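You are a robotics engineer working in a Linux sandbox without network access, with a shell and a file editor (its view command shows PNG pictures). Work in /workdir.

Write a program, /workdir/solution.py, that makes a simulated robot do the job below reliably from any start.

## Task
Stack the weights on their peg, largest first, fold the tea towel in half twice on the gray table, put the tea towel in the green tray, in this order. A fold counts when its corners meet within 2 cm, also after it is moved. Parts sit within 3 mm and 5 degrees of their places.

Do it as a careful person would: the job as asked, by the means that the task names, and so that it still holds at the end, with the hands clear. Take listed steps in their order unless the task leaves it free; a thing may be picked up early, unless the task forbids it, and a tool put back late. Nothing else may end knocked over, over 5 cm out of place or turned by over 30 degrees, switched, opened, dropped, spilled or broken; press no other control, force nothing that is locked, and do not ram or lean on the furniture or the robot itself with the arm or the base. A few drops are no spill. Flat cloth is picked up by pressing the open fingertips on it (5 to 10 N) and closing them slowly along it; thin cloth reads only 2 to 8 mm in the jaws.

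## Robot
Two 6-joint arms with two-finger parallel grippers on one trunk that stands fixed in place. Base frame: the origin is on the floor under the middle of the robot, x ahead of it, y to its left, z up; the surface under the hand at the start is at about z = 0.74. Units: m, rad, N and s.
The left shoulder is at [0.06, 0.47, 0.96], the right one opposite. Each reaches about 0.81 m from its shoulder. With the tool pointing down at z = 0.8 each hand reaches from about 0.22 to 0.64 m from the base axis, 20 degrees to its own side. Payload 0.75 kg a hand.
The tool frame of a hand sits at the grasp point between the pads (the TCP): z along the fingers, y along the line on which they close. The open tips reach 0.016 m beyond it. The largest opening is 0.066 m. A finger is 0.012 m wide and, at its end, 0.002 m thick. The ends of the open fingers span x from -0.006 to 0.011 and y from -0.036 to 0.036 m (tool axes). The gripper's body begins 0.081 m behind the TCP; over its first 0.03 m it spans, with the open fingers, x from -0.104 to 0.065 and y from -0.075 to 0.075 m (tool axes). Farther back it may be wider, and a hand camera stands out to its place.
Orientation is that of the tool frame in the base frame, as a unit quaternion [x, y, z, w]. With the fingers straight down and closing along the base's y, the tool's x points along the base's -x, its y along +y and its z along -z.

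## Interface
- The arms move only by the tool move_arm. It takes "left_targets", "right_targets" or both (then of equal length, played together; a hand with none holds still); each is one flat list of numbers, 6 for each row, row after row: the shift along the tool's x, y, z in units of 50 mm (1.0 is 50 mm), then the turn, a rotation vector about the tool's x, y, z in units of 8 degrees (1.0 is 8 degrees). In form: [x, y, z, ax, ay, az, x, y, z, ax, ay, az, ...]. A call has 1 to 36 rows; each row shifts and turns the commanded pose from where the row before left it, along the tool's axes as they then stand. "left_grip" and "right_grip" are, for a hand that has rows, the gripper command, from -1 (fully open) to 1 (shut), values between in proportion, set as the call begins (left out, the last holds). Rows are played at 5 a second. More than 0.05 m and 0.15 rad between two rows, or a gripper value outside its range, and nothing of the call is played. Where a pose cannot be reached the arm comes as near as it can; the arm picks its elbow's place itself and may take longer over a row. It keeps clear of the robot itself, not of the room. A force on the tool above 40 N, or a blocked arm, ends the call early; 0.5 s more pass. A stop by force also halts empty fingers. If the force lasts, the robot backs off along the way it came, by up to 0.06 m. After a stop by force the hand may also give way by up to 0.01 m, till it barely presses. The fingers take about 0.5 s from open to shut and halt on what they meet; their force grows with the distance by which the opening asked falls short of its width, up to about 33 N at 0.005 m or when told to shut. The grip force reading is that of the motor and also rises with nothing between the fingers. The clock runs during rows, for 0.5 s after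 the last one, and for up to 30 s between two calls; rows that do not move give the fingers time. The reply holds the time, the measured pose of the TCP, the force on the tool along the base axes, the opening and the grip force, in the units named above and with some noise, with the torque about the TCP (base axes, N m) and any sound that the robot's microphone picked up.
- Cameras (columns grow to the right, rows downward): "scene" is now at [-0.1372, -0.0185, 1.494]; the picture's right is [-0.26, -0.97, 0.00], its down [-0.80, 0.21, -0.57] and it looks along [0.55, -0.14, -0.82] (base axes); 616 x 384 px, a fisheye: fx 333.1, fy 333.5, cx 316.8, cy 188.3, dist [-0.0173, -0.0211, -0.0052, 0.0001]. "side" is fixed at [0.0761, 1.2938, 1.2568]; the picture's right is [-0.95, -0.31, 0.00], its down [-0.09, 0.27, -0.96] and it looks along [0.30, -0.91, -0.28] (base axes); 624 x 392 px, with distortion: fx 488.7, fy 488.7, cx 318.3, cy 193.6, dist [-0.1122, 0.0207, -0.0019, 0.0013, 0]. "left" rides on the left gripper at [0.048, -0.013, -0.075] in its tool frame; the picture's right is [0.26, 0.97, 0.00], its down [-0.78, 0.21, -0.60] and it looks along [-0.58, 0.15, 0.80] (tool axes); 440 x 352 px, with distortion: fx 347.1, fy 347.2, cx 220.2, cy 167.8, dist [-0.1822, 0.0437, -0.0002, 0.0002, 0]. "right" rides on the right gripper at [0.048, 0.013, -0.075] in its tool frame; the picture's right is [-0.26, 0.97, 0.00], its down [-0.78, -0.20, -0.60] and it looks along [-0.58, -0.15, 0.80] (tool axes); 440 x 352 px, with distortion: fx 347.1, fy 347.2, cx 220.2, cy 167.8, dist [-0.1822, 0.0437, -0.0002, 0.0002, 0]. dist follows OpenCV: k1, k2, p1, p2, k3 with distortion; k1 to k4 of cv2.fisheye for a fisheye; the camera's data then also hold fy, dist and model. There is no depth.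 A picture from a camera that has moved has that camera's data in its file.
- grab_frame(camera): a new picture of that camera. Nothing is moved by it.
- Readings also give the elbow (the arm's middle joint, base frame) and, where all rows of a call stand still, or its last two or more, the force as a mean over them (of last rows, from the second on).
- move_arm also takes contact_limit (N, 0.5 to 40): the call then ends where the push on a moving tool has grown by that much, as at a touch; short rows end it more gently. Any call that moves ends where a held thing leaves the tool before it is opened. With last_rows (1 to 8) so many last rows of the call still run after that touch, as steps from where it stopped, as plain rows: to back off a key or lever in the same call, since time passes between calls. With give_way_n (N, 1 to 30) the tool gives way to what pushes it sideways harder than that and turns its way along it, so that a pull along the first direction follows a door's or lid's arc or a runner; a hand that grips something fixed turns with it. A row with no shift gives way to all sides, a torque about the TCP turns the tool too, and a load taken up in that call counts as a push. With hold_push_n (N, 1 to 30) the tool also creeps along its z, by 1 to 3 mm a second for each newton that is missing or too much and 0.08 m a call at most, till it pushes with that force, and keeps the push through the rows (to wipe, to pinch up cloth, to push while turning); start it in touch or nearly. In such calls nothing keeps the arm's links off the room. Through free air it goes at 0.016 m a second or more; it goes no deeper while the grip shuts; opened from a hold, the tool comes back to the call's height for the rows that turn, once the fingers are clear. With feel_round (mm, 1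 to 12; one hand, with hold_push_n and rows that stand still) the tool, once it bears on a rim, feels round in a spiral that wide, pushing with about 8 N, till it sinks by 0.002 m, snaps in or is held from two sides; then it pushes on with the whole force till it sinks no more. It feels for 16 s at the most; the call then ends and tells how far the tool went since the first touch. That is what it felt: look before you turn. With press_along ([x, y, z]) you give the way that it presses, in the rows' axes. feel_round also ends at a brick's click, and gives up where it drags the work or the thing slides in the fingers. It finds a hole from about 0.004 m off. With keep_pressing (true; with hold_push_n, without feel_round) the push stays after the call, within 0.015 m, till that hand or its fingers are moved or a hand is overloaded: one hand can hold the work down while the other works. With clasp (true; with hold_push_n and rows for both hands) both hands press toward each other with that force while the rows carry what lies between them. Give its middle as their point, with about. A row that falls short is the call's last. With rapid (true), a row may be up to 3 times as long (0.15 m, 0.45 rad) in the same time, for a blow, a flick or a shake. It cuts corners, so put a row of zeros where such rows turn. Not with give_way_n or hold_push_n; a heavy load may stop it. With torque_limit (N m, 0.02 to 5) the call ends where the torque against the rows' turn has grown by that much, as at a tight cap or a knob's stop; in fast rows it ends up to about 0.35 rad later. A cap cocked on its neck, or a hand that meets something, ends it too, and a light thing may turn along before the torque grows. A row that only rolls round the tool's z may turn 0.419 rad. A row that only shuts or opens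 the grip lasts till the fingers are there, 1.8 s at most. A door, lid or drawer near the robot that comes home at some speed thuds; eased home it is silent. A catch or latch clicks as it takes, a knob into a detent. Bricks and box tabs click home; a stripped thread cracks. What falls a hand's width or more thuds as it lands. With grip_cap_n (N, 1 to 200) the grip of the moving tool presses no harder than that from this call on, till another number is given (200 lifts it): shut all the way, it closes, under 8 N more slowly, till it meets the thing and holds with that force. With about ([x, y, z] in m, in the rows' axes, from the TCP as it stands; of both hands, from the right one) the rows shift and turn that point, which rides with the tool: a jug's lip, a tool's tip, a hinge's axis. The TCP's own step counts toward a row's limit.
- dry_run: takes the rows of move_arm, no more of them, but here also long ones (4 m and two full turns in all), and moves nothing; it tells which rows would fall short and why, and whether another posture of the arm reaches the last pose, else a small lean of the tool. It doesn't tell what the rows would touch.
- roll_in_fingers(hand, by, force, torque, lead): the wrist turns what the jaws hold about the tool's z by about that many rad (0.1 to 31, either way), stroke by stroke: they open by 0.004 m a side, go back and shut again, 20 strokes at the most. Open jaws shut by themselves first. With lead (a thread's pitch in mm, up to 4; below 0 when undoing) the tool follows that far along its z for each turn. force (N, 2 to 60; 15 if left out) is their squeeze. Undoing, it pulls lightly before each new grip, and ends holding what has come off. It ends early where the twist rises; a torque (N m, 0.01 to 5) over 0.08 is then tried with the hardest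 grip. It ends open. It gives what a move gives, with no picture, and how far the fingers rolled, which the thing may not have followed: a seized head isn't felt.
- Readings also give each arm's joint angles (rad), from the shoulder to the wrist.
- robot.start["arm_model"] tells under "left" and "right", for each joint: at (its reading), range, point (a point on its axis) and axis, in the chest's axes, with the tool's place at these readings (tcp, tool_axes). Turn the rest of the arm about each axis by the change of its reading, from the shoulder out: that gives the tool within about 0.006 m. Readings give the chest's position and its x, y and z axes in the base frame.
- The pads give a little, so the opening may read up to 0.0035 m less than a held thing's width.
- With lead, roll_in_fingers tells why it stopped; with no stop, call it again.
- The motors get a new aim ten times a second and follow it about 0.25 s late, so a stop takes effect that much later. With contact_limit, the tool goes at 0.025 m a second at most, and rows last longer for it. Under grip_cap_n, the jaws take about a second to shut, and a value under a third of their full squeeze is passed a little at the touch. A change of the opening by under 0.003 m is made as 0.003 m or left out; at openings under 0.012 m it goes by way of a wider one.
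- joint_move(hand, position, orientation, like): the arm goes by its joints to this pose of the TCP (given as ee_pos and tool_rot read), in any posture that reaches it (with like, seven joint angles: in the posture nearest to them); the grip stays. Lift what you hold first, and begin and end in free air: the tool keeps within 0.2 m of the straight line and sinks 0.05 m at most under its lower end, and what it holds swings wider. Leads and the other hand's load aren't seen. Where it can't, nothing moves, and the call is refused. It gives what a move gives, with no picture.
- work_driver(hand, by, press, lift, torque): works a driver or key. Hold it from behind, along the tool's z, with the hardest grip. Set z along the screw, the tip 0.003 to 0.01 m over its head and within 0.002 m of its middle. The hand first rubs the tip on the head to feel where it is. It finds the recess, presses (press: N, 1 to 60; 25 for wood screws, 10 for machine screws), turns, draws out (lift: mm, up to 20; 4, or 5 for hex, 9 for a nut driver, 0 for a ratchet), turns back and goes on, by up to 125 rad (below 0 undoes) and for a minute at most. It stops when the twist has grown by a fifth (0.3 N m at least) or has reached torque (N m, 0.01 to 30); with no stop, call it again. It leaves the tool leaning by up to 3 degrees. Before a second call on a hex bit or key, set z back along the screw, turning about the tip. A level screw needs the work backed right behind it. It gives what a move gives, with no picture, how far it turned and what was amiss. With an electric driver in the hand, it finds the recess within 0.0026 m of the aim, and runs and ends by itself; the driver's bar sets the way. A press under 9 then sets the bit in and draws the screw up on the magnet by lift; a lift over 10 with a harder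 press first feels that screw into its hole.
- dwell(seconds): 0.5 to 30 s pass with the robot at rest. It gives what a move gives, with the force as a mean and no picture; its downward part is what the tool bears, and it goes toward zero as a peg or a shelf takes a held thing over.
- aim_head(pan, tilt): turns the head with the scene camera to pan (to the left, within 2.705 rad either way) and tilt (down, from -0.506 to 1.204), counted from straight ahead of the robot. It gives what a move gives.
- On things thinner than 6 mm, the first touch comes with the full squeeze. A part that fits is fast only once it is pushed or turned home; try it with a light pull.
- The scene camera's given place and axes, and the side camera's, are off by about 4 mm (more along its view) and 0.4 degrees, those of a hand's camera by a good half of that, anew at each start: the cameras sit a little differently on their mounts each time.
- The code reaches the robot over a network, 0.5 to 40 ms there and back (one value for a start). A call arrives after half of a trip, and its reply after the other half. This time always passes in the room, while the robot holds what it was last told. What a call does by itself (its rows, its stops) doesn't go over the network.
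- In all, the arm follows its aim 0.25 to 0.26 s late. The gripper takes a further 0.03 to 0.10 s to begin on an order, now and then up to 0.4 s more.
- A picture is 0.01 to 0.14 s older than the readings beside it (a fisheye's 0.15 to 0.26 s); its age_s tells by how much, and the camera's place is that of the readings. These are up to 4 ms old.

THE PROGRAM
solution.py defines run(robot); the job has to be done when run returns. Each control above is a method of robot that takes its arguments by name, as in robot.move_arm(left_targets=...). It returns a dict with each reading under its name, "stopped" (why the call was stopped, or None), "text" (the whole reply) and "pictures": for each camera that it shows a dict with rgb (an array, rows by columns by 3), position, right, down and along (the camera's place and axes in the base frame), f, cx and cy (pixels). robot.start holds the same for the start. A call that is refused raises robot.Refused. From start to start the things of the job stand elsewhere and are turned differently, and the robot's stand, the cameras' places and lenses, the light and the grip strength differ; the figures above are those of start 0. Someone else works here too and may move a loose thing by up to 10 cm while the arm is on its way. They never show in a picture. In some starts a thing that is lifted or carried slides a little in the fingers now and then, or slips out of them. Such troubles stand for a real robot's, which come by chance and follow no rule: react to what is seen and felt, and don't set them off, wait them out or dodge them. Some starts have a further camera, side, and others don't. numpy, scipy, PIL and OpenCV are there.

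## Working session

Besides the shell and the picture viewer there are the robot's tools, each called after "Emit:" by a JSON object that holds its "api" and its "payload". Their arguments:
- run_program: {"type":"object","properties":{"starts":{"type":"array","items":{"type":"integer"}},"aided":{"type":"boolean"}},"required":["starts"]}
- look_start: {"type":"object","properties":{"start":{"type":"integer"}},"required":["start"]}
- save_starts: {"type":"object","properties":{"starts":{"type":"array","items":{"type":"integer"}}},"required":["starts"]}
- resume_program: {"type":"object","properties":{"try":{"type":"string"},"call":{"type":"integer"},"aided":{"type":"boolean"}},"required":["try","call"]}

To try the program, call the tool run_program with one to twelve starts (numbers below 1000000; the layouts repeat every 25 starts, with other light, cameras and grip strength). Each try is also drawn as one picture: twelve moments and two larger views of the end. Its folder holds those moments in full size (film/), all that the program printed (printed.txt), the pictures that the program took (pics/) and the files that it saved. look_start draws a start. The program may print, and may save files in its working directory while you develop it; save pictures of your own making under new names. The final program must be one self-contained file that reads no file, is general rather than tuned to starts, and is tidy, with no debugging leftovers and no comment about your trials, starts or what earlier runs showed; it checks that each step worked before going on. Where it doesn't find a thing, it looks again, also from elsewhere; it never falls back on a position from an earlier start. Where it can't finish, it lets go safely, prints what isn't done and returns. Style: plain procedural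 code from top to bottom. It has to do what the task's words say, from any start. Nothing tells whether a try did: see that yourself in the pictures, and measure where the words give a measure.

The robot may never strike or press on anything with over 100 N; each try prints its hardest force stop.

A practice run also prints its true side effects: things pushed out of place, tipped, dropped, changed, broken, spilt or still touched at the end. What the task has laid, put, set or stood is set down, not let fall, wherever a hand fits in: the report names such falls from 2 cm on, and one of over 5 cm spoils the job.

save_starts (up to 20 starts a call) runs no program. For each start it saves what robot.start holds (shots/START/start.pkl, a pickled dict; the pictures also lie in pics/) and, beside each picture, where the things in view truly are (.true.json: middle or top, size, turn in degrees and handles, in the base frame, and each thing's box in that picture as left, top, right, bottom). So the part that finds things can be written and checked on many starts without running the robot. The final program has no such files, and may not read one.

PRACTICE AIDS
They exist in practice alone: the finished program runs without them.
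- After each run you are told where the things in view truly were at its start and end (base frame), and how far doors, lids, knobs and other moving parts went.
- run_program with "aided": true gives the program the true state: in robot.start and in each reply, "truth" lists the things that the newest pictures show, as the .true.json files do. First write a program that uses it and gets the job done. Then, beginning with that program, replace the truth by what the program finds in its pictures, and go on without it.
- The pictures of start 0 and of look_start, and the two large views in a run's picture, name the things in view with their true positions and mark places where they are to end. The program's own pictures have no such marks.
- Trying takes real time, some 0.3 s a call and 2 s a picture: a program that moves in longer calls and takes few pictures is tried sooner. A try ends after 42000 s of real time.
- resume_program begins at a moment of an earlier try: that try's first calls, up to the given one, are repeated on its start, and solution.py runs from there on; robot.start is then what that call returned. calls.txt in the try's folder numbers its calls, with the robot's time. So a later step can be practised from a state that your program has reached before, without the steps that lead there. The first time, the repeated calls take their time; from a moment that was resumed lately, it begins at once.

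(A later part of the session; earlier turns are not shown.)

```bash
cd /workdir && cat src/30_motion.py src/35_scene.py src/36_stripes.py src/70_main.py
```

```text
# ---------------------------------------------------------------- motion

def play(robot, plans, widths=None, **options):
    """Play equally long lists of aims, given as (arm, aims). Returns why the motion was stopped, or None."""
    for first in range(0, len(plans[0][1]), 36):
        call = dict(options)
        for k, (arm, aims) in enumerate(plans):
            rows = []
            for aim in aims[first:first + 36]:
                step = np.linalg.inv(arm["aim"]) @ aim
                shift, twist = step[:3, 3], turn_vector(step[:3, :3])
                part = min(1.0, 0.049 / (np.linalg.norm(shift) + 1e-9), 0.145 / (np.linalg.norm(twist) + 1e-9))
                rows += [*(part * shift / 0.05), *(part * twist / np.radians(8))]
                arm["aim"] = arm["aim"] @ frame(part * shift, turn(part * twist))
            call[arm["hand"] + "_targets"] = [round(float(v), 6) for v in rows]
            if widths is not None:
                call[arm["hand"] + "_grip"] = float(np.clip(1 - 2 * widths[k] / OPENING, -1, 1))
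        reply = robot.move_arm(**call)
        stopped = reply["stopped"]
        for arm, _ in plans:
            take_reading(arm, reply)
            short = any(key.startswith(arm["hand"]) and "out of reach" in key for key in reply)
            if short and np.linalg.norm(arm["aim"][:3, 3] - arm["read"][:3, 3]) > 0.025:
                stopped = stopped or f"the {arm['hand']} hand cannot reach its goal"
            if short or reply["stopped"]:
                arm["aim"], arm["way"] = arm["read"], np.zeros(6)
        if stopped:
            return stopped
    return None


def joint_lag(q, way):
    """How far friction and gravity keep each joint from its aim, for joints that last turned this way."""
    out = np.sin(q[1] + 0.2) + np.sin(q[1] + q[2]) - 1.1
    return np.array([0.0025, 0.015 + 0.006 * out, 0.008, 0.003, 0.003, 0.003]) * way - [0, 0.003 + 0.02 * out, 0, 0, 0, 0]


def lead_aims(arm, poses):
    """Aims that take the true tool along these poses: each joint is led by as much as it lags."""
    q, aims = arm["q"], []
    for pose in poses:
        goal = inverse(arm, pose, q + joint_errors(q, arm["errors"])) - joint_errors(q, arm["errors"])
        arm["way"] = np.clip(arm["way"] + (goal - q) / 0.002, -1, 1)
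        aims.append(forward(arm, np.clip(goal + joint_lag(goal, arm["way"]) + arm["trim"], *arm["range"].T))[0])
        q = goal
    return aims


def learn_trim(arm):
    """After a move through free air, note the part of the lag that joint_lag does not explain."""
    lag = inverse(arm, arm["aim"], arm["q"]) - arm["q"]
    arm["trim"] += 0.7 * (np.clip(lag - joint_lag(arm["q"], arm["way"]), -0.06, 0.06) - arm["trim"])


def travel(robot, routes, speed=0.2, rest=1, widths=None, free=True, **options):
    """Move arms together through equally many waypoints, given as (arm, poses), easing in and out."""
    paths = [[arm["pose"]] + list(poses) for arm, poses in routes]
    legs = [max(max(np.linalg.norm(path[i + 1][:3, 3] - path[i][:3, 3]) / speed,
                    np.linalg.norm(turn_vector(path[i + 1][:3, :3] @ path[i][:3, :3].T)) / min(0.6, 6 * speed))
                for path in paths) for i in range(len(paths[0]) - 1)]
    marks = np.r_[0, np.cumsum(np.maximum(legs, 1e-6))]
    count = int(np.ceil(marks[-1] * 5)) + 1
    pace = np.minimum(1.0, 0.5 * np.minimum(np.arange(count) + 1, count - np.arange(count)))
    places = np.interp(np.cumsum(pace) / pace.sum() * marks[-1], marks, np.arange(len(marks)))
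    plans = []
    for (arm, _), path in zip(routes, paths):
        index = np.minimum(places.astype(int), len(legs) - 1)
        aims = lead_aims(arm, [drawn_in(arm, between(path[i], path[i + 1], at - i), -0.008) for i, at in zip(index, places)])
        plans.append((arm, aims + aims[-1:] * rest))
    stopped = play(robot, plans, widths, **options)
    if free and not stopped:
        for arm, _ in routes:
            learn_trim(arm)
    return stopped


def settle(robot, goals, within=0.001, tries=4):
    """Nudge hands, given as (arm, pose), till their readings show them at the pose."""
    for _ in range(tries):
        plans = []
        for arm, pose in goals:
            miss = pose[:3, 3] - arm["pose"][:3, 3]
            if np.linalg.norm(miss * [1, 1, 0.7]) < within:
                continue
            levers, step = forward(arm, arm["q"])[1][:3], np.zeros(6)
            steer = max([0, 1, 4], [0, 1, 3], key=lambda joints: abs(np.linalg.det(levers[:, joints])))
            step[steer] = np.clip(np.linalg.lstsq(levers[:, steer], miss, rcond=0.06)[0], -0.04, 0.04)
            step *= np.abs(step) * np.linalg.norm(levers, axis=0) > 0.5 * within
            way = np.where(step == 0, arm["way"], np.clip(arm["way"] + 1.5 * np.sign(step), -1, 1))
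            step += joint_lag(arm["q"], way) - joint_lag(arm["q"], arm["way"])
            arm["way"] = way
            plans.append((arm, [forward(arm, inverse(arm, arm["aim"], arm["q"]) + step)[0]] * 2))
        if not plans:
            return None
        stopped = play(robot, plans)
        if stopped:
            return stopped
    return None


def try_go(robot, arm, *poses, width=None, **options):
    return travel(robot, [(arm, poses)], widths=None if width is None else [width], **options)


def ease_down(robot, arm, pose):
    """Lower the hand gently to a pose or onto what is in its way. Returns how far above the pose it has stayed."""
    for _ in range(3):
        height = arm["pose"][2, 3]
        if not try_go(robot, arm, pose, speed=0.025, free=False, contact_limit=16) or height - arm["pose"][2, 3] < 0.002:
            break
    return arm["pose"][2, 3] - pose[2, 3]


def demand(stopped):
    if stopped:
        raise Trouble(stopped)


def go(robot, arm, *poses, **options):
    demand(try_go(robot, arm, *poses, **options))


def set_jaws(robot, arms, width, rows=3, **options):
    return play(robot, [(arm, [arm["aim"]] * rows) for arm in arms], [width] * len(arms), **options)


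def hand_picture(robot, arm):
    picture = dict(robot.grab_frame(camera=arm["hand"])["pictures"][arm["hand"]])
    picture["q"] = inverse(arm, reported_pose(picture) @ np.linalg.inv(arm["given_mount"]), arm["q"])
    picture["tool"] = true_pose(arm, picture["q"])
    picture["pose"] = picture["tool"] @ camera_mount(arm, arm["errors"])
    picture["hand"], picture["width"] = arm["hand"], arm["width"]
    return picture


def scene_picture(robot, head):
    picture = dict(robot.grab_frame(camera="scene")["pictures"]["scene"])
    picture["pose"] = reported_pose(picture) @ head
    return picture


def look_aside(robot, picture):
    """Turn the head a little from where it was for this picture, to see the table anew."""
    pan = bearing(picture["along"])
    robot.aim_head(pan=float(pan - 0.2 if pan > -0.3 else 0.2), tilt=HEAD_TILT)


def park(robot, arms):
    """Lift the hands and take them out of the head camera's view of the table."""
    routes = []
    for arm in arms:
        lifted = shifted(arm["pose"], max(0.0, TABLE_Z + 0.17 - arm["pose"][2, 3]) * UP)
        routes.append((arm, [lifted, frame([0.27, 1.4 * arm["shoulder"][1], TABLE_Z + 0.27], attitude(0.0))]))
    travel(robot, routes, widths=[OPENING] * len(arms))
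# ---------------------------------------------------------------- the table as the head camera sees it

def greenness(rgb):
    return (rgb[..., 1] - np.maximum(rgb[..., 0], 0.5 * (rgb[..., 0] + rgb[..., 2]))) / (rgb[..., 1] + 0.1)


def table_grid(low, high, cell, z=TABLE_Z + 0.002):
    x, y = np.meshgrid(np.arange(low[0], high[0], cell), np.arange(low[1], high[1], cell), indexing="ij")
    return np.stack([x, y, np.full_like(x, z)], -1)


def disc(size):
    return cv2.getStructuringElement(cv2.MORPH_ELLIPSE, (size, size))


def opened(mask, size):
    return cv2.morphologyEx(mask.astype(np.uint8), cv2.MORPH_OPEN, disc(size)) > 0


def closed(mask, size):
    return cv2.morphologyEx(mask.astype(np.uint8), cv2.MORPH_CLOSE, disc(size)) > 0


def grown(mask, size):
    return cv2.dilate(mask.astype(np.uint8), disc(size)) > 0


def largest(mask):
    count, labels, stats, _ = cv2.connectedComponentsWithStats(mask.astype(np.uint8))
    return labels == (1 + np.argmax(stats[1:, 4]) if count > 1 else -1)


def rectangle(points):
    """Middle, unit axes and half lengths of the tightest rectangle; the long side comes first."""
    corners = cv2.boxPoints(cv2.minAreaRect((points[:, :2] * 1000).astype(np.float32))) / 1000
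    corners = np.c_[corners, np.full(4, points[0, 2])]
    sides = sorted([corners[1] - corners[0], corners[2] - corners[1]], key=np.linalg.norm, reverse=True)
    return dict(middle=corners.mean(0), axes=unit(sides), half=np.linalg.norm(sides, axis=1) / 2)


def white_of(rgb):
    """The colour that the table and the towel have in a picture."""
    flat = cv2.blur(rgb.astype(np.float32), (5, 5))[::4, ::4].reshape(-1, 3)
    tint = np.ptp(flat, axis=1) / (flat.max(1) + 1)
    pale = flat[tint <= max(0.22, np.percentile(tint, 5))]
    return np.maximum(np.median(pale[pale.min(1) >= 0.75 * np.percentile(pale.min(1), 97)], axis=0), 1)


def balanced(rgb):
    return rgb.astype(np.float32) / white_of(rgb)


def overview(picture, z=TABLE_Z + 0.002):
    grid = table_grid((0.12, -0.85), (1.0, 0.7), 0.002, z)
    return grid, sample(balanced(picture["rgb"]), project(picture, grid))


def best_box(grid, evidence, half, angles, border=0.0, allowed=True):
    """Middle and long axis of the rectangle that covers most of the evidence, and has least of it along its border; or None."""
    offsets = table_grid((-0.19, -0.19), (0.191, 0.191), 0.002, 0.0)
    best, found = 0.1, None
    for angle in np.radians(angles):
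        axis = heading(angle)
        outside = np.maximum(np.abs(offsets @ axis) - half[0], np.abs(offsets @ np.cross(UP, axis)) - half[1])
        box = 2.0 * (outside < 0) - (outside < border)
        score = allowed * cv2.filter2D(evidence, -1, box / (outside < 0).sum(), borderType=cv2.BORDER_CONSTANT)
        if score.max() > best:
            best, found = score.max(), dict(middle=grid[score > score.max() - 0.003].mean(0), axis=axis)
    print('box', round(best, 2), found and (found['middle'].round(4), np.degrees(bearing(found['axis'])).round()))  #D
    return found


def find_tray(picture, before=None):
    """The tray's footprint is green at the heights of both its foot and its rim. If it was seen before, it may be partly covered."""
    grid, foot = overview(picture, TABLE_Z)
    rim = overview(picture, TABLE_Z + TRAY_HEIGHT)[1]
    green = opened(closed(greenness(foot) > 0.15, 3) & closed(greenness(rim) > 0.15, 3), 7).astype(np.float32)
    pale = np.any([(view.min(2) > 0.35) & (greenness(view) < 0.15) for view in (foot, rim)], axis=0)
    if before is None:
        return best_box(grid, green - pale, TRAY_HALF, np.arange(-180, 0, 3))
    return best_box(grid, 5 * green - np.float32(0.3) * pale, TRAY_HALF, np.degrees(bearing(before["axis"])) + np.arange(-24, 25, 3))


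def find_board(picture, near):
    grid, view = overview(picture, TABLE_Z + BOARD_HEIGHT / 2)
    warmth = (view[..., 0] - view[..., 2]) / (view[..., 0] + 0.1)
    wood = (warmth > 0.15) & (view[..., 1] > 0.72 * view[..., 0]) & (view[..., 0] > 0.5)
    pale = (np.abs(warmth) < 0.15) & (view.min(2) > 0.4)
    return best_box(grid, wood.astype(np.float32) - pale, BOARD_HALF, np.arange(-30, 31, 2), 0.01,
                    np.linalg.norm(grid - near, axis=2) < 0.11)


def box_points(box, half, height):
    """Points all over the top of the tray or the board."""
    steps = table_grid(-half, half + 0.001, 0.005).reshape(-1, 3)
    return on_table(box["middle"], height) + steps[:, :2] @ [box["axis"], np.cross(UP, box["axis"])]


def depth_in(box, half, points):
    """How far these points lie inside the outline of the tray or the board."""
    return (half - np.abs((points - box["middle"]) @ np.c_[box["axis"], np.cross(UP, box["axis"])])).min(1)


def find_table_edge(picture):
    """How far ahead the pale table top begins, straight in front of the robot."""
    grid, view = overview(picture, TABLE_Z)
    row = np.median(view[:, np.abs(grid[0, :, 1]) < 0.12], axis=1)
    pale = (row.min(1) > 0.4) & (np.ptp(row, axis=1) < 0.25 * row.max(1))
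    return grid[np.argmax(np.convolve(pale, np.ones(12), "valid") == 12), 0, 0]


def find_stripes(picture):
    """Points on the towel's green stripes."""
    grid, view = overview(picture)
    green = greenness(view)
    solid = grown(opened(closed(green > 0.15, 3), 17), 13)
    pale = cv2.blur((view.min(2) > 0.6).astype(np.float32), (21, 21)) > 0.35
    stripes = (cv2.GaussianBlur(green, (0, 0), 1.5) > 0.07) & pale & ~solid
    return grid[stripes & largest(grown(stripes, 21))]


def find_flat_towel(picture):
    stripes = find_stripes(picture)
    towel = rectangle(stripes) if len(stripes) > 500 else None
    return towel if towel and towel["half"][1] > 0.1 else None
def find_crossing(picture, near, along, across, radius=0.045):
    """The middle of the crossing of the double stripes that lies near a point, in the plane of two directions; or None."""
    steps = np.arange(-radius - 0.022, radius + 0.022, 0.001)
    grid = near + steps[:, None, None] * along + steps[None, :, None] * across
    green = np.clip((greenness(balanced(picture["rgb"])) - 0.04) / 0.27, 0, 1) * ~finger_mask(picture)
    green = sample(green.astype(np.float32), project(picture, grid))
    u, v = np.mgrid[-22:23, -22:23]
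    score = np.linalg.norm(grid - near, axis=2) < radius
    for middle in (0, np.pi / 2):
        best = 0
        for angle in middle + np.linspace(-0.5, 0.5, 11):
            band = np.abs(u * np.cos(angle) + v * np.sin(angle)) * 0.001 / STRIPE
            stripes, window = np.exp(-2 * (band - 1) ** 2) + np.exp(-2 * (band + 1) ** 2), np.hypot(u, v) < 22.5
            kernel = window * (stripes - stripes[window].mean())
            best = np.maximum(best, cv2.filter2D(green, -1, kernel / kernel[kernel > 0].sum()))
        score = score * np.sqrt(best)
    peak = np.unravel_index(score.argmax(), score.shape)
    print('crossing', score[peak].round(2), (grid[peak] * 1000).round(1), ((grid[peak] - near) * 1000).round(1))  #D
    return grid[peak] if score[peak] > 0.17 else None


def stripe_way(picture, crossing, way):
    """The level direction, near a given one, in which a double stripe runs from a crossing."""
    ways = np.array([turn(angle * UP) @ way for angle in np.arange(-0.4, 0.4, 0.005)])
    lines, aside = crossing + ways[:, None] * np.arange(0.03, 0.12, 0.002)[:, None], STRIPE * np.cross(UP, way)
    green = greenness(balanced(picture["rgb"]))
    return ways[sum(sample(green, project(picture, lines + side * aside)) for side in (1, -1)).sum(1).argmax()]
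# ---------------------------------------------------------------- the job

def let_go(robot, arms):
    """Set down whatever the hands hold and take them away."""
    for arm in arms:
        if arm["squeeze"] > 3 and arm["width"] > 0.0008:
            ease_down(robot, arm, shifted(arm["pose"], on_table(fingertips(arm), 0.01) - fingertips(arm)))
            set_jaws(robot, [arm], min(OPENING, arm["width"] + 0.02))
    park(robot, arms)


def run(robot):
    arms = [make_arm(robot, hand) for hand in ("left", "right")]
    undone = ["stacking the weights", "folding the tea towel", "putting the tea towel in the tray"]
    try:
        head = calibrate(robot, arms)
        note('cal', arms=arms, head=head)  #D
        stand = stack_weights(robot, arms[0], head)
        note('stand', stand=stand)  #D
        undone.pop(0)
        crossing, out = fold_towel(robot, arms, head, stand)
        undone.pop(0)
        put_in_tray(robot, arms, head, crossing, out)
        print("The weights are stacked and the folded tea towel lies in the tray.")
    except (Trouble, robot.Refused) as trouble:
        print(f"Not done: {', '.join(undone)} ({trouble}).")
        let_go(robot, arms)
```

```bash
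cd /workdir && cat src/60_towel.py
```

```text
# ---------------------------------------------------------------- holding cloth

def holds_cloth(arm):
    return 0.0008 < arm["width"] < 0.012


def press_down(robot, arms, push):
    """Lower the fingertips till each hand pushes with about that force."""
    stiffness = np.array([43, 265, 227, 78, 37, 10.0])
    for attempt in range(5):
        plans = []
        for arm in arms:
            lack = push - (arm["force"][2] if attempt else 2.0)
            if abs(lack) > 2.5:
                aim = inverse(arm, arm["aim"], arm["q"])
                step = forward(arm, arm["q"])[1][:3].T @ (-min(lack, 12) * UP) / stiffness
                plans.append((arm, [forward(arm, aim + part * step)[0] for part in (0.35, 0.7, 1.0)]))
        if not plans:
            break
        demand(play(robot, plans))


def feel_down(robot, arm):
    """Lower the hand in small steps till it touches something."""
    limit = max(arm["force"][2], 2.0) + 6.0
    for _ in range(8):
        demand(play(robot, [(arm, [shifted(arm["aim"], -depth * UP) for depth in (0.002, 0.004)])]))
        if arm["force"][2] > limit:
            break


def close_slowly(robot, arms, widths):
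    """Close the jaws step by step. Returns whether nothing slipped on the way."""
    aims, smooth = [(arm, [arm["aim"]]) for arm in arms], True
    for width in widths:
        if play(robot, aims, [width] * len(arms), grip_cap_n=30):
            play(robot, aims, [width] * len(arms))
            smooth = False
    return smooth


def drag_cloth(robot, arm, point, shift, yaw):
    """Press the open fingertips on the cloth and slide it over the table."""
    pose = leaned_out(arm, on_table(point), attitude(yaw), np.cross(UP, heading(yaw)), 0.02)
    go(robot, arm, shifted(pose, 0.17 * UP), shifted(pose, 0.04 * UP), width=0.05)
    go(robot, arm, shifted(pose, 0.008 * UP), speed=0.06)
    press_down(robot, [arm], 9)
    play(robot, [(arm, [shifted(arm["aim"], part * shift) for part in np.linspace(0.1, 1, 10)])])
    go(robot, arm, shifted(arm["pose"], 0.04 * UP), speed=0.06)
    park(robot, [arm])


def rolled(out, roll, lean=0.0):
    """Tool axes that close along `out`, with the hand tipped over that way by `roll` and the fingers leaning ahead."""
    return turn(roll * np.cross(UP, out)) @ attitude(bearing(np.cross(UP, out)), lean)


# ---------------------------------------------------------------- folding the towel

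def flat_towel_crossings(picture):
    """The crossings of the stripes as [left, right] of [near, far], or None."""
    towel = find_flat_towel(picture)
    if towel is None:
        return None
    along = towel["axes"][0] * np.sign(towel["axes"][0][1])
    across = np.cross(along, UP)
    found = [find_crossing(picture, towel["middle"] + side * (TOWEL_LENGTH / 2 - STRIPE_INSET) * along
                           + far * (TOWEL_WIDTH / 2 - STRIPE_INSET) * across, along, across)
             for side in (1, -1) for far in (-1, 1)]
    hidden = [k for k, place in enumerate(found) if place is None]
    if len(hidden) > 1:
        return None
    for k in hidden:
        found[k] = found[k ^ 1] + found[k ^ 2] - found[k ^ 3]
    return np.reshape(found, (2, 2, 3))


def pinch_middle_line(robot, arms, head, stack):
    """Pinch the flat towel at both ends of its long middle line. Returns the picture taken beforehand."""
    for push, opening in ((13, 0.041), (14, 0.043), (15, 0.044), (16, 0.045), (17, 0.046), (18, 0.047)):
        park(robot, arms)
        picture = scene_picture(robot, head)
        crossings = flat_towel_crossings(picture)
        if crossings is None:
            look_aside(robot, picture)
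            continue
        along = unit(crossings[0].mean(0) - crossings[1].mean(0))
        across = np.cross(along, UP)
        rucks = CROSSING_SPAN - (crossings[:, 1] - crossings[:, 0]) @ across
        print('rucks', mm(rucks))  #D
        if rucks.max() > 0.011:
            k = rucks.argmax()
            drag_cloth(robot, arms[k], crossings[k, 0], -(rucks[k] + 0.012) * across, bearing(across))
            continue
        grasps = []
        for arm, ends, side, inset, lean in zip(arms, crossings, (1, -1), (PINCH_INSET - 0.003, PINCH_INSET), (0.2, 0.5)):
            point = on_table(ends.mean(0) + 0.002 * across + side * (STRIPE_INSET - inset) * along)
            poses = [leaned_out(arm, point, attitude(bearing(-side * along), lean - less), across, 0.02) for less in np.arange(0, 0.55, 0.1)]
            grasps.append((arm, max(poses, key=lambda pose: min(hand_gap(pose, opening, stack), 0.01))))
            print('gaps', mm([hand_gap(pose, opening, stack) for pose in poses]))  #D
        report(robot, arms, 'flat', [carry(pose, FINGERTIPS) for _, pose in grasps])  #D
        demand(travel(robot, [(arm, [shifted(pose, 0.17 * UP), shifted(pose, 0.06 * UP)]) for arm, pose in grasps],
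                      widths=[opening] * 2))
        check = scene_picture(robot, head)
        if all(find_crossing(check, place, along, across, 0.005) is None for place in crossings[:, 0]):
            continue
        demand(travel(robot, [(arm, [shifted(pose, 0.006 * UP)]) for arm, pose in grasps], speed=0.08))
        press_down(robot, arms, push)
        smooth = close_slowly(robot, arms, [*np.linspace(opening, 0.014, 4)[1:], 0.0])
        report(robot, arms, 'pinch')  #D
        if smooth and all(holds_cloth(arm) for arm in arms):
            return picture
        set_jaws(robot, arms, opening)
    raise Trouble("could not pinch the flat towel")


def fold_lengthwise(robot, arms, corner):
    """Lift the towel by its middle line and lay it down doubled, with its open right corners at the given place."""
    left, right = (fingertips(arm) for arm in arms)
    square = turn(np.cross(unit(left - right), LEFT)[2] * UP)
    starts = [corner - 0.04 * AHEAD + (PINCH_INSET + span) * LEFT for span in (np.linalg.norm(left - right), 0.0)]
    holds = [(arm, on_table(fingertips(arm)), start, square @ arm["pose"][:3, :3]) for arm, start in zip(arms, starts)]
    demand(travel(robot, [(arm, [leaned_out(arm, here + lift, axes, AHEAD) for lift in ([0, 0, 0.12], [-0.02, 0, 0.2])])
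                          for arm, here, _, axes in holds], speed=0.1))
    demand(travel(robot, [(arm, [leaned_out(arm, start + [-0.015, 0, 0.2], axes)]) for arm, _, start, axes in holds],
                  speed=0.12, rest=2))
    report(robot, arms, 'hang', [fingertips(arm) for arm in arms])  #D
    slope = [[-0.015, 0, 0.157], [0.01, 0, 0.14], [0.058, 0, 0.13], [0.16, 0, 0.027], [0.178, 0, 0.013]]
    demand(travel(robot, [(arm, [leaned_out(arm, start + step, axes, AHEAD) for step in slope])
                          for arm, _, start, axes in holds], speed=0.1))
    report(robot, arms, 'fold1')  #D


def take_right_end(robot, arms, corner):
    """Stand the strip's right end on edge; the left hand holds it up while the right slides down to clamp both layers."""
    left, right = arms
    hinge = unit(corner - on_table(fingertips(left)))
    upward, inward, _ = turn(hinge * 1.5).T
    normal = np.cross(inward, upward)
    foot = corner + 0.006 * UP
    lying, standing = right["pose"], frame(foot, pointing(0.81 * inward - 0.58 * upward, -normal))
    go(robot, right, *[tips_at(foot + turn(hinge * 1.5 * part) @ [0.145, PINCH_INSET, 0], between(lying, standing, part)[:3, :3])
                       for part in (0.25, 0.5, 0.75, 1.0)], speed=0.1)
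    set_jaws(robot, [left], OPENING, rows=1)
    clamp = tips_at(foot + 0.045 * inward + 0.133 * upward, pointing(-0.64 * inward - 0.76 * upward, normal))
    back = -clamp[:3, 2]
    go(robot, left, shifted(left["pose"], 0.12 * UP), shifted(clamp, 0.07 * back + 0.03 * UP), shifted(clamp, 0.05 * back), speed=0.15)
    go(robot, left, shifted(clamp, -0.003 * inward), speed=0.08)
    close_slowly(robot, [left], [0.02, 0.0])
    if not holds_cloth(left):
        raise Trouble("the left hand missed the towel's crease")
    level = frame(foot, pointing(np.cos(END_LEAN) * inward + np.sin(END_LEAN) * upward, -normal))

    def astride(depth, height, part=1.0):
        return tips_at(foot + depth * inward + height * upward + 0.004 * normal, between(standing, level, part)[:3, :3])

    for depth, least in ((0.034, 0.0019), (0.047, 0.0019), (0.057, 0.0018), (0.047, 0.0017)):
        set_jaws(robot, [right], 0.055, rows=1)
        report(robot, arms, 'r-open')  #D
        go(robot, right, astride(depth - 0.003, 0.122, 0.6), astride(depth, 0.102), speed=0.07)
        set_jaws(robot, [right], 0.018, rows=1)
        report(robot, arms, 'r-mid')  #D
        go(robot, right, astride(END_DEPTH, END_HOLD), speed=0.05)
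        report(robot, arms, 'r-in')  #D
        close_slowly(robot, [right], [0.0, 0.0])
        report(robot, arms, 'r-shut')  #D
        if holds_cloth(right) and right["width"] > least:
            break
        set_jaws(robot, [right], OPENING, rows=1)
        go(robot, right, astride(-0.03, END_HOLD), astride(-0.03, 0.16, 0.5), astride(PINCH_INSET, 0.16, 0.5), speed=0.1)
    else:
        raise Trouble("the right hand missed the towel's end")
    set_jaws(robot, [left], OPENING, rows=1)
    go(robot, left, shifted(left["pose"], 0.05 * back + 0.03 * UP), frame([corner[0] + 0.08, 0.2, TABLE_Z + 0.16], attitude(-np.pi / 2, 0.4)))


def fold_across(robot, arms, head, target):
    """Draw the strip by its right end till the left corners lie at the target, then lay that end onto them."""
    (left, right), out = arms, -LEFT

    def hold(point, roll=0.0):
        return leaned_out(right, point, rolled(out, roll, END_LEAN))

    def crossing_near(point, height, radius):
        place = find_crossing(scene_picture(robot, head), on_table(point, height), out, np.cross(UP, out), radius)
        if place is None:
            place = find_crossing(hand_picture(robot, left), on_table(point, height), out, np.cross(UP, out), radius)
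        return place

    def lay(*steps, speed=0.1):
        go(robot, right, *[hold(on_table(lower + offset + way * out, height)) for way, height in steps], speed=speed)

    top = on_table(target + END_HOLD * AHEAD + 0.28 * out, 0.24)
    go(robot, right, hold(on_table(fingertips(right) + 0.04 * LEFT + 0.05 * AHEAD, 0.14), 0.9), hold(top, 0.2), speed=0.1)
    for _ in range(4):
        lower = crossing_near(target + 0.04 * AHEAD + 0.02 * out, 0.003, 0.07)
        if lower is None or not holds_cloth(right):
            raise Trouble("lost the towel while drawing it into place")
        lack = (target + 0.034 * out - lower) @ out
        report(robot, arms, 'up')  #D
        if lack < 0.006:
            break
        top = top + lack * out
        go(robot, right, hold(top, 0.2), speed=0.1)
    print('old out', mm(unit(on_table(top) - on_table(lower + (END_HOLD - STRIPE_INSET) * AHEAD))))  #D
    out = stripe_way(scene_picture(robot, head), lower, out)
    across = np.cross(UP, out)
    offset = 0.0275 * across + 0.0035 * out
    lay((0.2, 0.205), (0.14, 0.15))
    usual = fingertips(right) - 0.0275 * across - 0.017 * UP
    held = find_crossing(hand_picture(robot, left), usual, UP, across, 0.02)
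    print('out', mm(out), 'held', held is not None and mm(held - usual))  #D
    if held is not None:
        offset += ((usual - held) @ across) * (0.5 * across + 0.6 * out) - 0.9 * (usual - held)[2] * out
    lay((0.19, 0.195), (0.13, 0.15), (0.07, 0.09))
    hand_picture(robot, arms[0])  #D
    report(robot, arms, 'half')  #D
    moved = crossing_near(lower, 0.003, 0.02)
    lower = lower if moved is None else moved
    lay((0.017, 0.035), (0.0, 0.012), speed=0.06)
    settle(robot, [(right, hold(on_table(lower + offset, 0.012)))], within=0.002, tries=2)
    hand_picture(robot, arms[0])  #D
    report(robot, arms, 'down', [fingertips(right) - lower - offset])  #D
    set_jaws(robot, [right], OPENING, rows=1)
    lay((0.0, 0.07), (0.1, 0.15))
    report(robot, arms, 'fold2')  #D
    upper = crossing_near(lower, 0.007, 0.035)
    if upper is None or np.linalg.norm((upper - lower)[:2]) > 0.02:
        raise Trouble("the towel's corners do not meet")
    return upper, out


def fold_towel(robot, arms, head, stand):
    """Fold the towel twice, clear of the tray and the stack. Returns where its stripes cross and the way to its last crease."""
    picture = pinch_middle_line(robot, arms, head, stack_points(stand, len(WEIGHTS)))
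    tray, edge = find_tray(picture), find_table_edge(picture)
    rim = box_points(tray, TRAY_HALF, TRAY_HEIGHT) if tray else np.zeros((0, 3))
    for near in np.arange(0.31, 0.235, -0.01):
        bound = rim[rim[:, 0] < near + 0.18, 1].max(initial=-1.0)
        if bound < -0.34 or near < edge + 0.025:
            break
    end = max(-0.21, bound + 0.01, -0.17 - max(0.0, near - 0.26))
    if stand[0, 3] < near + 0.26:
        end = min(end, stand[1, 3] - 0.07 - TOWEL_LENGTH)
    corner = on_table([max(near, 0.265), end])
    wrist = near + END_HOLD - arms[1]["wrist"] * np.sin(END_LEAN) - arms[1]["shoulder"][0]
    limit = arms[1]["shoulder"][1] + np.sqrt((REACH - 0.008) ** 2 - wrist ** 2) + END_DEPTH
    print('plan', edge, near, bound, end, limit)  #D
    fold_lengthwise(robot, arms, corner)
    take_right_end(robot, arms, corner)
    return fold_across(robot, arms, head, on_table([near, np.clip(bound + 0.36, limit - 0.03, limit)]))


# ---------------------------------------------------------------- into the tray

def take_crease(robot, arm, crease, out, roll):
    """Slide the lower finger under the crease of the folded towel and close the jaws on all layers."""
    axes = rolled(out, roll)
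    side = np.array([0, -np.sign(axes[2, 1]) / 2, 0])

    def lower_tip_at(depth, height, width=OPENING):
        return frame(on_table(crease - depth * out, height) - axes @ (FINGERTIPS + width * side), axes)

    zigzag = (0.004, 0.01), (0.013, -0.01), (0.021, 0.01), (0.028, -0.01), (0.03, 0.01), (0.03, 0.0)
    go(robot, arm, lower_tip_at(-0.014, 0.1), width=OPENING)
    go(robot, arm, lower_tip_at(-0.014, 0.012), speed=0.1)
    feel_down(robot, arm)
    height = carry(arm["pose"], FINGERTIPS + OPENING * side)[2] - TABLE_Z + 0.003
    go(robot, arm, lower_tip_at(-0.014, height), speed=0.05, free=False)
    settle(robot, [(arm, lower_tip_at(-0.014, height))])
    report(robot, [arm], 't-ready', [crease, height * UP])  #D
    for _ in range(3):
        strokes = [shifted(lower_tip_at(depth, height), sway * np.cross(UP, out)) for depth, sway in zigzag]
        if not try_go(robot, arm, *strokes, speed=0.025, free=False, contact_limit=12):
            break
        height += 0.002
        go(robot, arm, shifted(arm["pose"], 0.004 * UP), speed=0.05, free=False)
    report(robot, [arm], 't-in')  #D
    for width, depth, lift in ((0.04, 0.032, 0.012), (0.018, 0.035, 0.022), (0.0, 0.037, 0.03)):
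        for _ in range(2):
            if not try_go(robot, arm, lower_tip_at(depth, height + lift, width), width=width, speed=0.05, rest=0, free=False, grip_cap_n=30):
                break
    set_jaws(robot, [arm], 0.0, rows=1)
    report(robot, [arm], 't-shut')  #D
    return holds_cloth(arm)


def trailing(path, way):
    """The direction that a towel, drawn along this path like a trailer, has at each of its points."""
    ways = []
    for start, end in zip(path, path[1:]):
        for _ in range(20):
            way = unit(0.14 * way + (end - start) / 20)
        ways.append(way)
    return ways


def path_into(tray, here, way):
    """Waypoints and directions by which the towel is drawn over the tray's short side and ends up along the tray."""
    middle, axis = tray["middle"], tray["axis"]
    across, choices = np.cross(UP, axis), []
    for before in (0.135, 0.1, 0.07):
        for swerve in np.arange(-0.06, 0.061, 0.01):
            path = [here, middle - before * axis + swerve * across, middle + 0.02 * axis + 0.6 * swerve * across, middle + CREASE_PLACE * axis]
            ways = trailing(path, way)
            path[-1] = path[-1] + 0.1 * (ways[-1] @ across) * across
            cost = max(0.15, abs(ways[-1] @ across)) + abs(swerve) - 0.5 * before + max(0.0, 0.35 - unit(path[1] - here) @ way)
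            choices.append((cost, path[1:], ways))
    return min(choices, key=lambda choice: choice[0])[1:]


def grasp_folded(robot, arms, head, crossing, out):
    """Take the folded towel by its last crease, having drawn it away from the tray if the hand has no room. Returns the tray."""
    for attempt in range(6):
        park(robot, arms)
        picture = scene_picture(robot, head)
        tray, found = find_tray(picture), find_crossing(picture, crossing, out, np.cross(UP, out), 0.12)
        if tray is None or found is None:
            look_aside(robot, picture)
            continue
        crossing, out = found, stripe_way(picture, found, out)
        across = np.cross(UP, out)
        crease = on_table(crossing + 0.036 * across + 0.178 * out)
        rim = box_points(tray, TRAY_HALF, TRAY_HEIGHT) - crease
        room = (rim @ out)[np.abs(rim @ across) < 0.045].min(initial=1.0)
        print('room', room, mm(out))  #D
        if room < 0.12 and attempt < 3:
            drag_cloth(robot, arms[0], crossing + 0.025 * across, (room - 0.165) * out, bearing(out))
            crossing = crossing + 0.7 * (room - 0.165) * out
            report(robot, arms, 'nudged')  #D
        elif take_crease(robot, arms[1], crease, out, np.interp(room, [0.075, 0.15], [0.65, 1.0])):
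            return find_tray(scene_picture(robot, head), tray) or tray
    raise Trouble("could not grasp the folded towel")


def lies_in_tray(picture, tray):
    """Whether the tray's middle is covered and its rim is bare."""
    tray = find_tray(picture, tray) or tray
    points = box_points(tray, TRAY_HALF - 0.004, TRAY_HEIGHT - 0.004)
    green, depth = sample(greenness(balanced(picture["rgb"])), project(picture, points[None]))[0] > 0.15, depth_in(tray, TRAY_HALF, points)
    print('in tray', green[depth < 0.009].mean(), green[depth > 0.05].mean())  #D
    return green[depth < 0.009].mean() > 0.8 and green[depth > 0.05].mean() < 0.3


def put_in_tray(robot, arms, head, crossing, out):
    """Draw the folded towel by its crease over the tray's rim, low and briskly so that its layers keep together."""
    right, tray = arms[1], grasp_folded(robot, arms, head, crossing, out)

    def hold(point, height, way, roll):
        while roll > 0.1 and overreach(right, tips_at(on_table(point, height), rolled(way, roll))) > -0.01:
            roll -= 0.05
        return leaned_out(right, on_table(point, height), rolled(way, roll))

    here, out = on_table(fingertips(right)), -heading(bearing(right["pose"][:3, 2]))
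    (gate, inside, end), ways = path_into(tray, here, out)
    way = ways[2]
    go(robot, right, hold(here + 0.03 * unit(gate - here), 0.06, out, 0.7), hold(gate, 0.065, ways[0], 0.7),
       hold(inside, 0.07, ways[1], 0.7), hold(end - 0.003 * way, 0.06, way, 0.6), speed=0.16)
    report(robot, [right], 't-end', [gate, inside, end, *ways])  #D
    seen = find_tray(scene_picture(robot, head), tray) or tray
    if np.linalg.norm(seen["middle"] - tray["middle"]) > 0.025:
        lifted, tray, way = hold(end - 0.15 * way, 0.26, way, 0.2), seen, seen["axis"]
        end = tray["middle"] + CREASE_PLACE * way
        go(robot, right, lifted, *[hold(end - back * way, height, way, 0.2) for back, height in ((0.2, 0.26), (0.19, 0.21), (0.0, 0.06))], speed=0.1)
    go(robot, right, hold(end, 0.03, way, 0.3), hold(end, 0.017, way, 0.2), speed=0.08)
    report(robot, [right], 't-down')  #D
    set_jaws(robot, [right], 0.03, rows=1)
    go(robot, right, hold(end + 0.005 * way, 0.035, way, 0.2), hold(end + 0.01 * way, 0.1, way, 0.2), speed=0.08)
    park(robot, arms)
    report(robot, [right], 'tray')  #D
    if not lies_in_tray(scene_picture(robot, head), tray):
        raise Trouble("the towel does not lie within the tray")
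```

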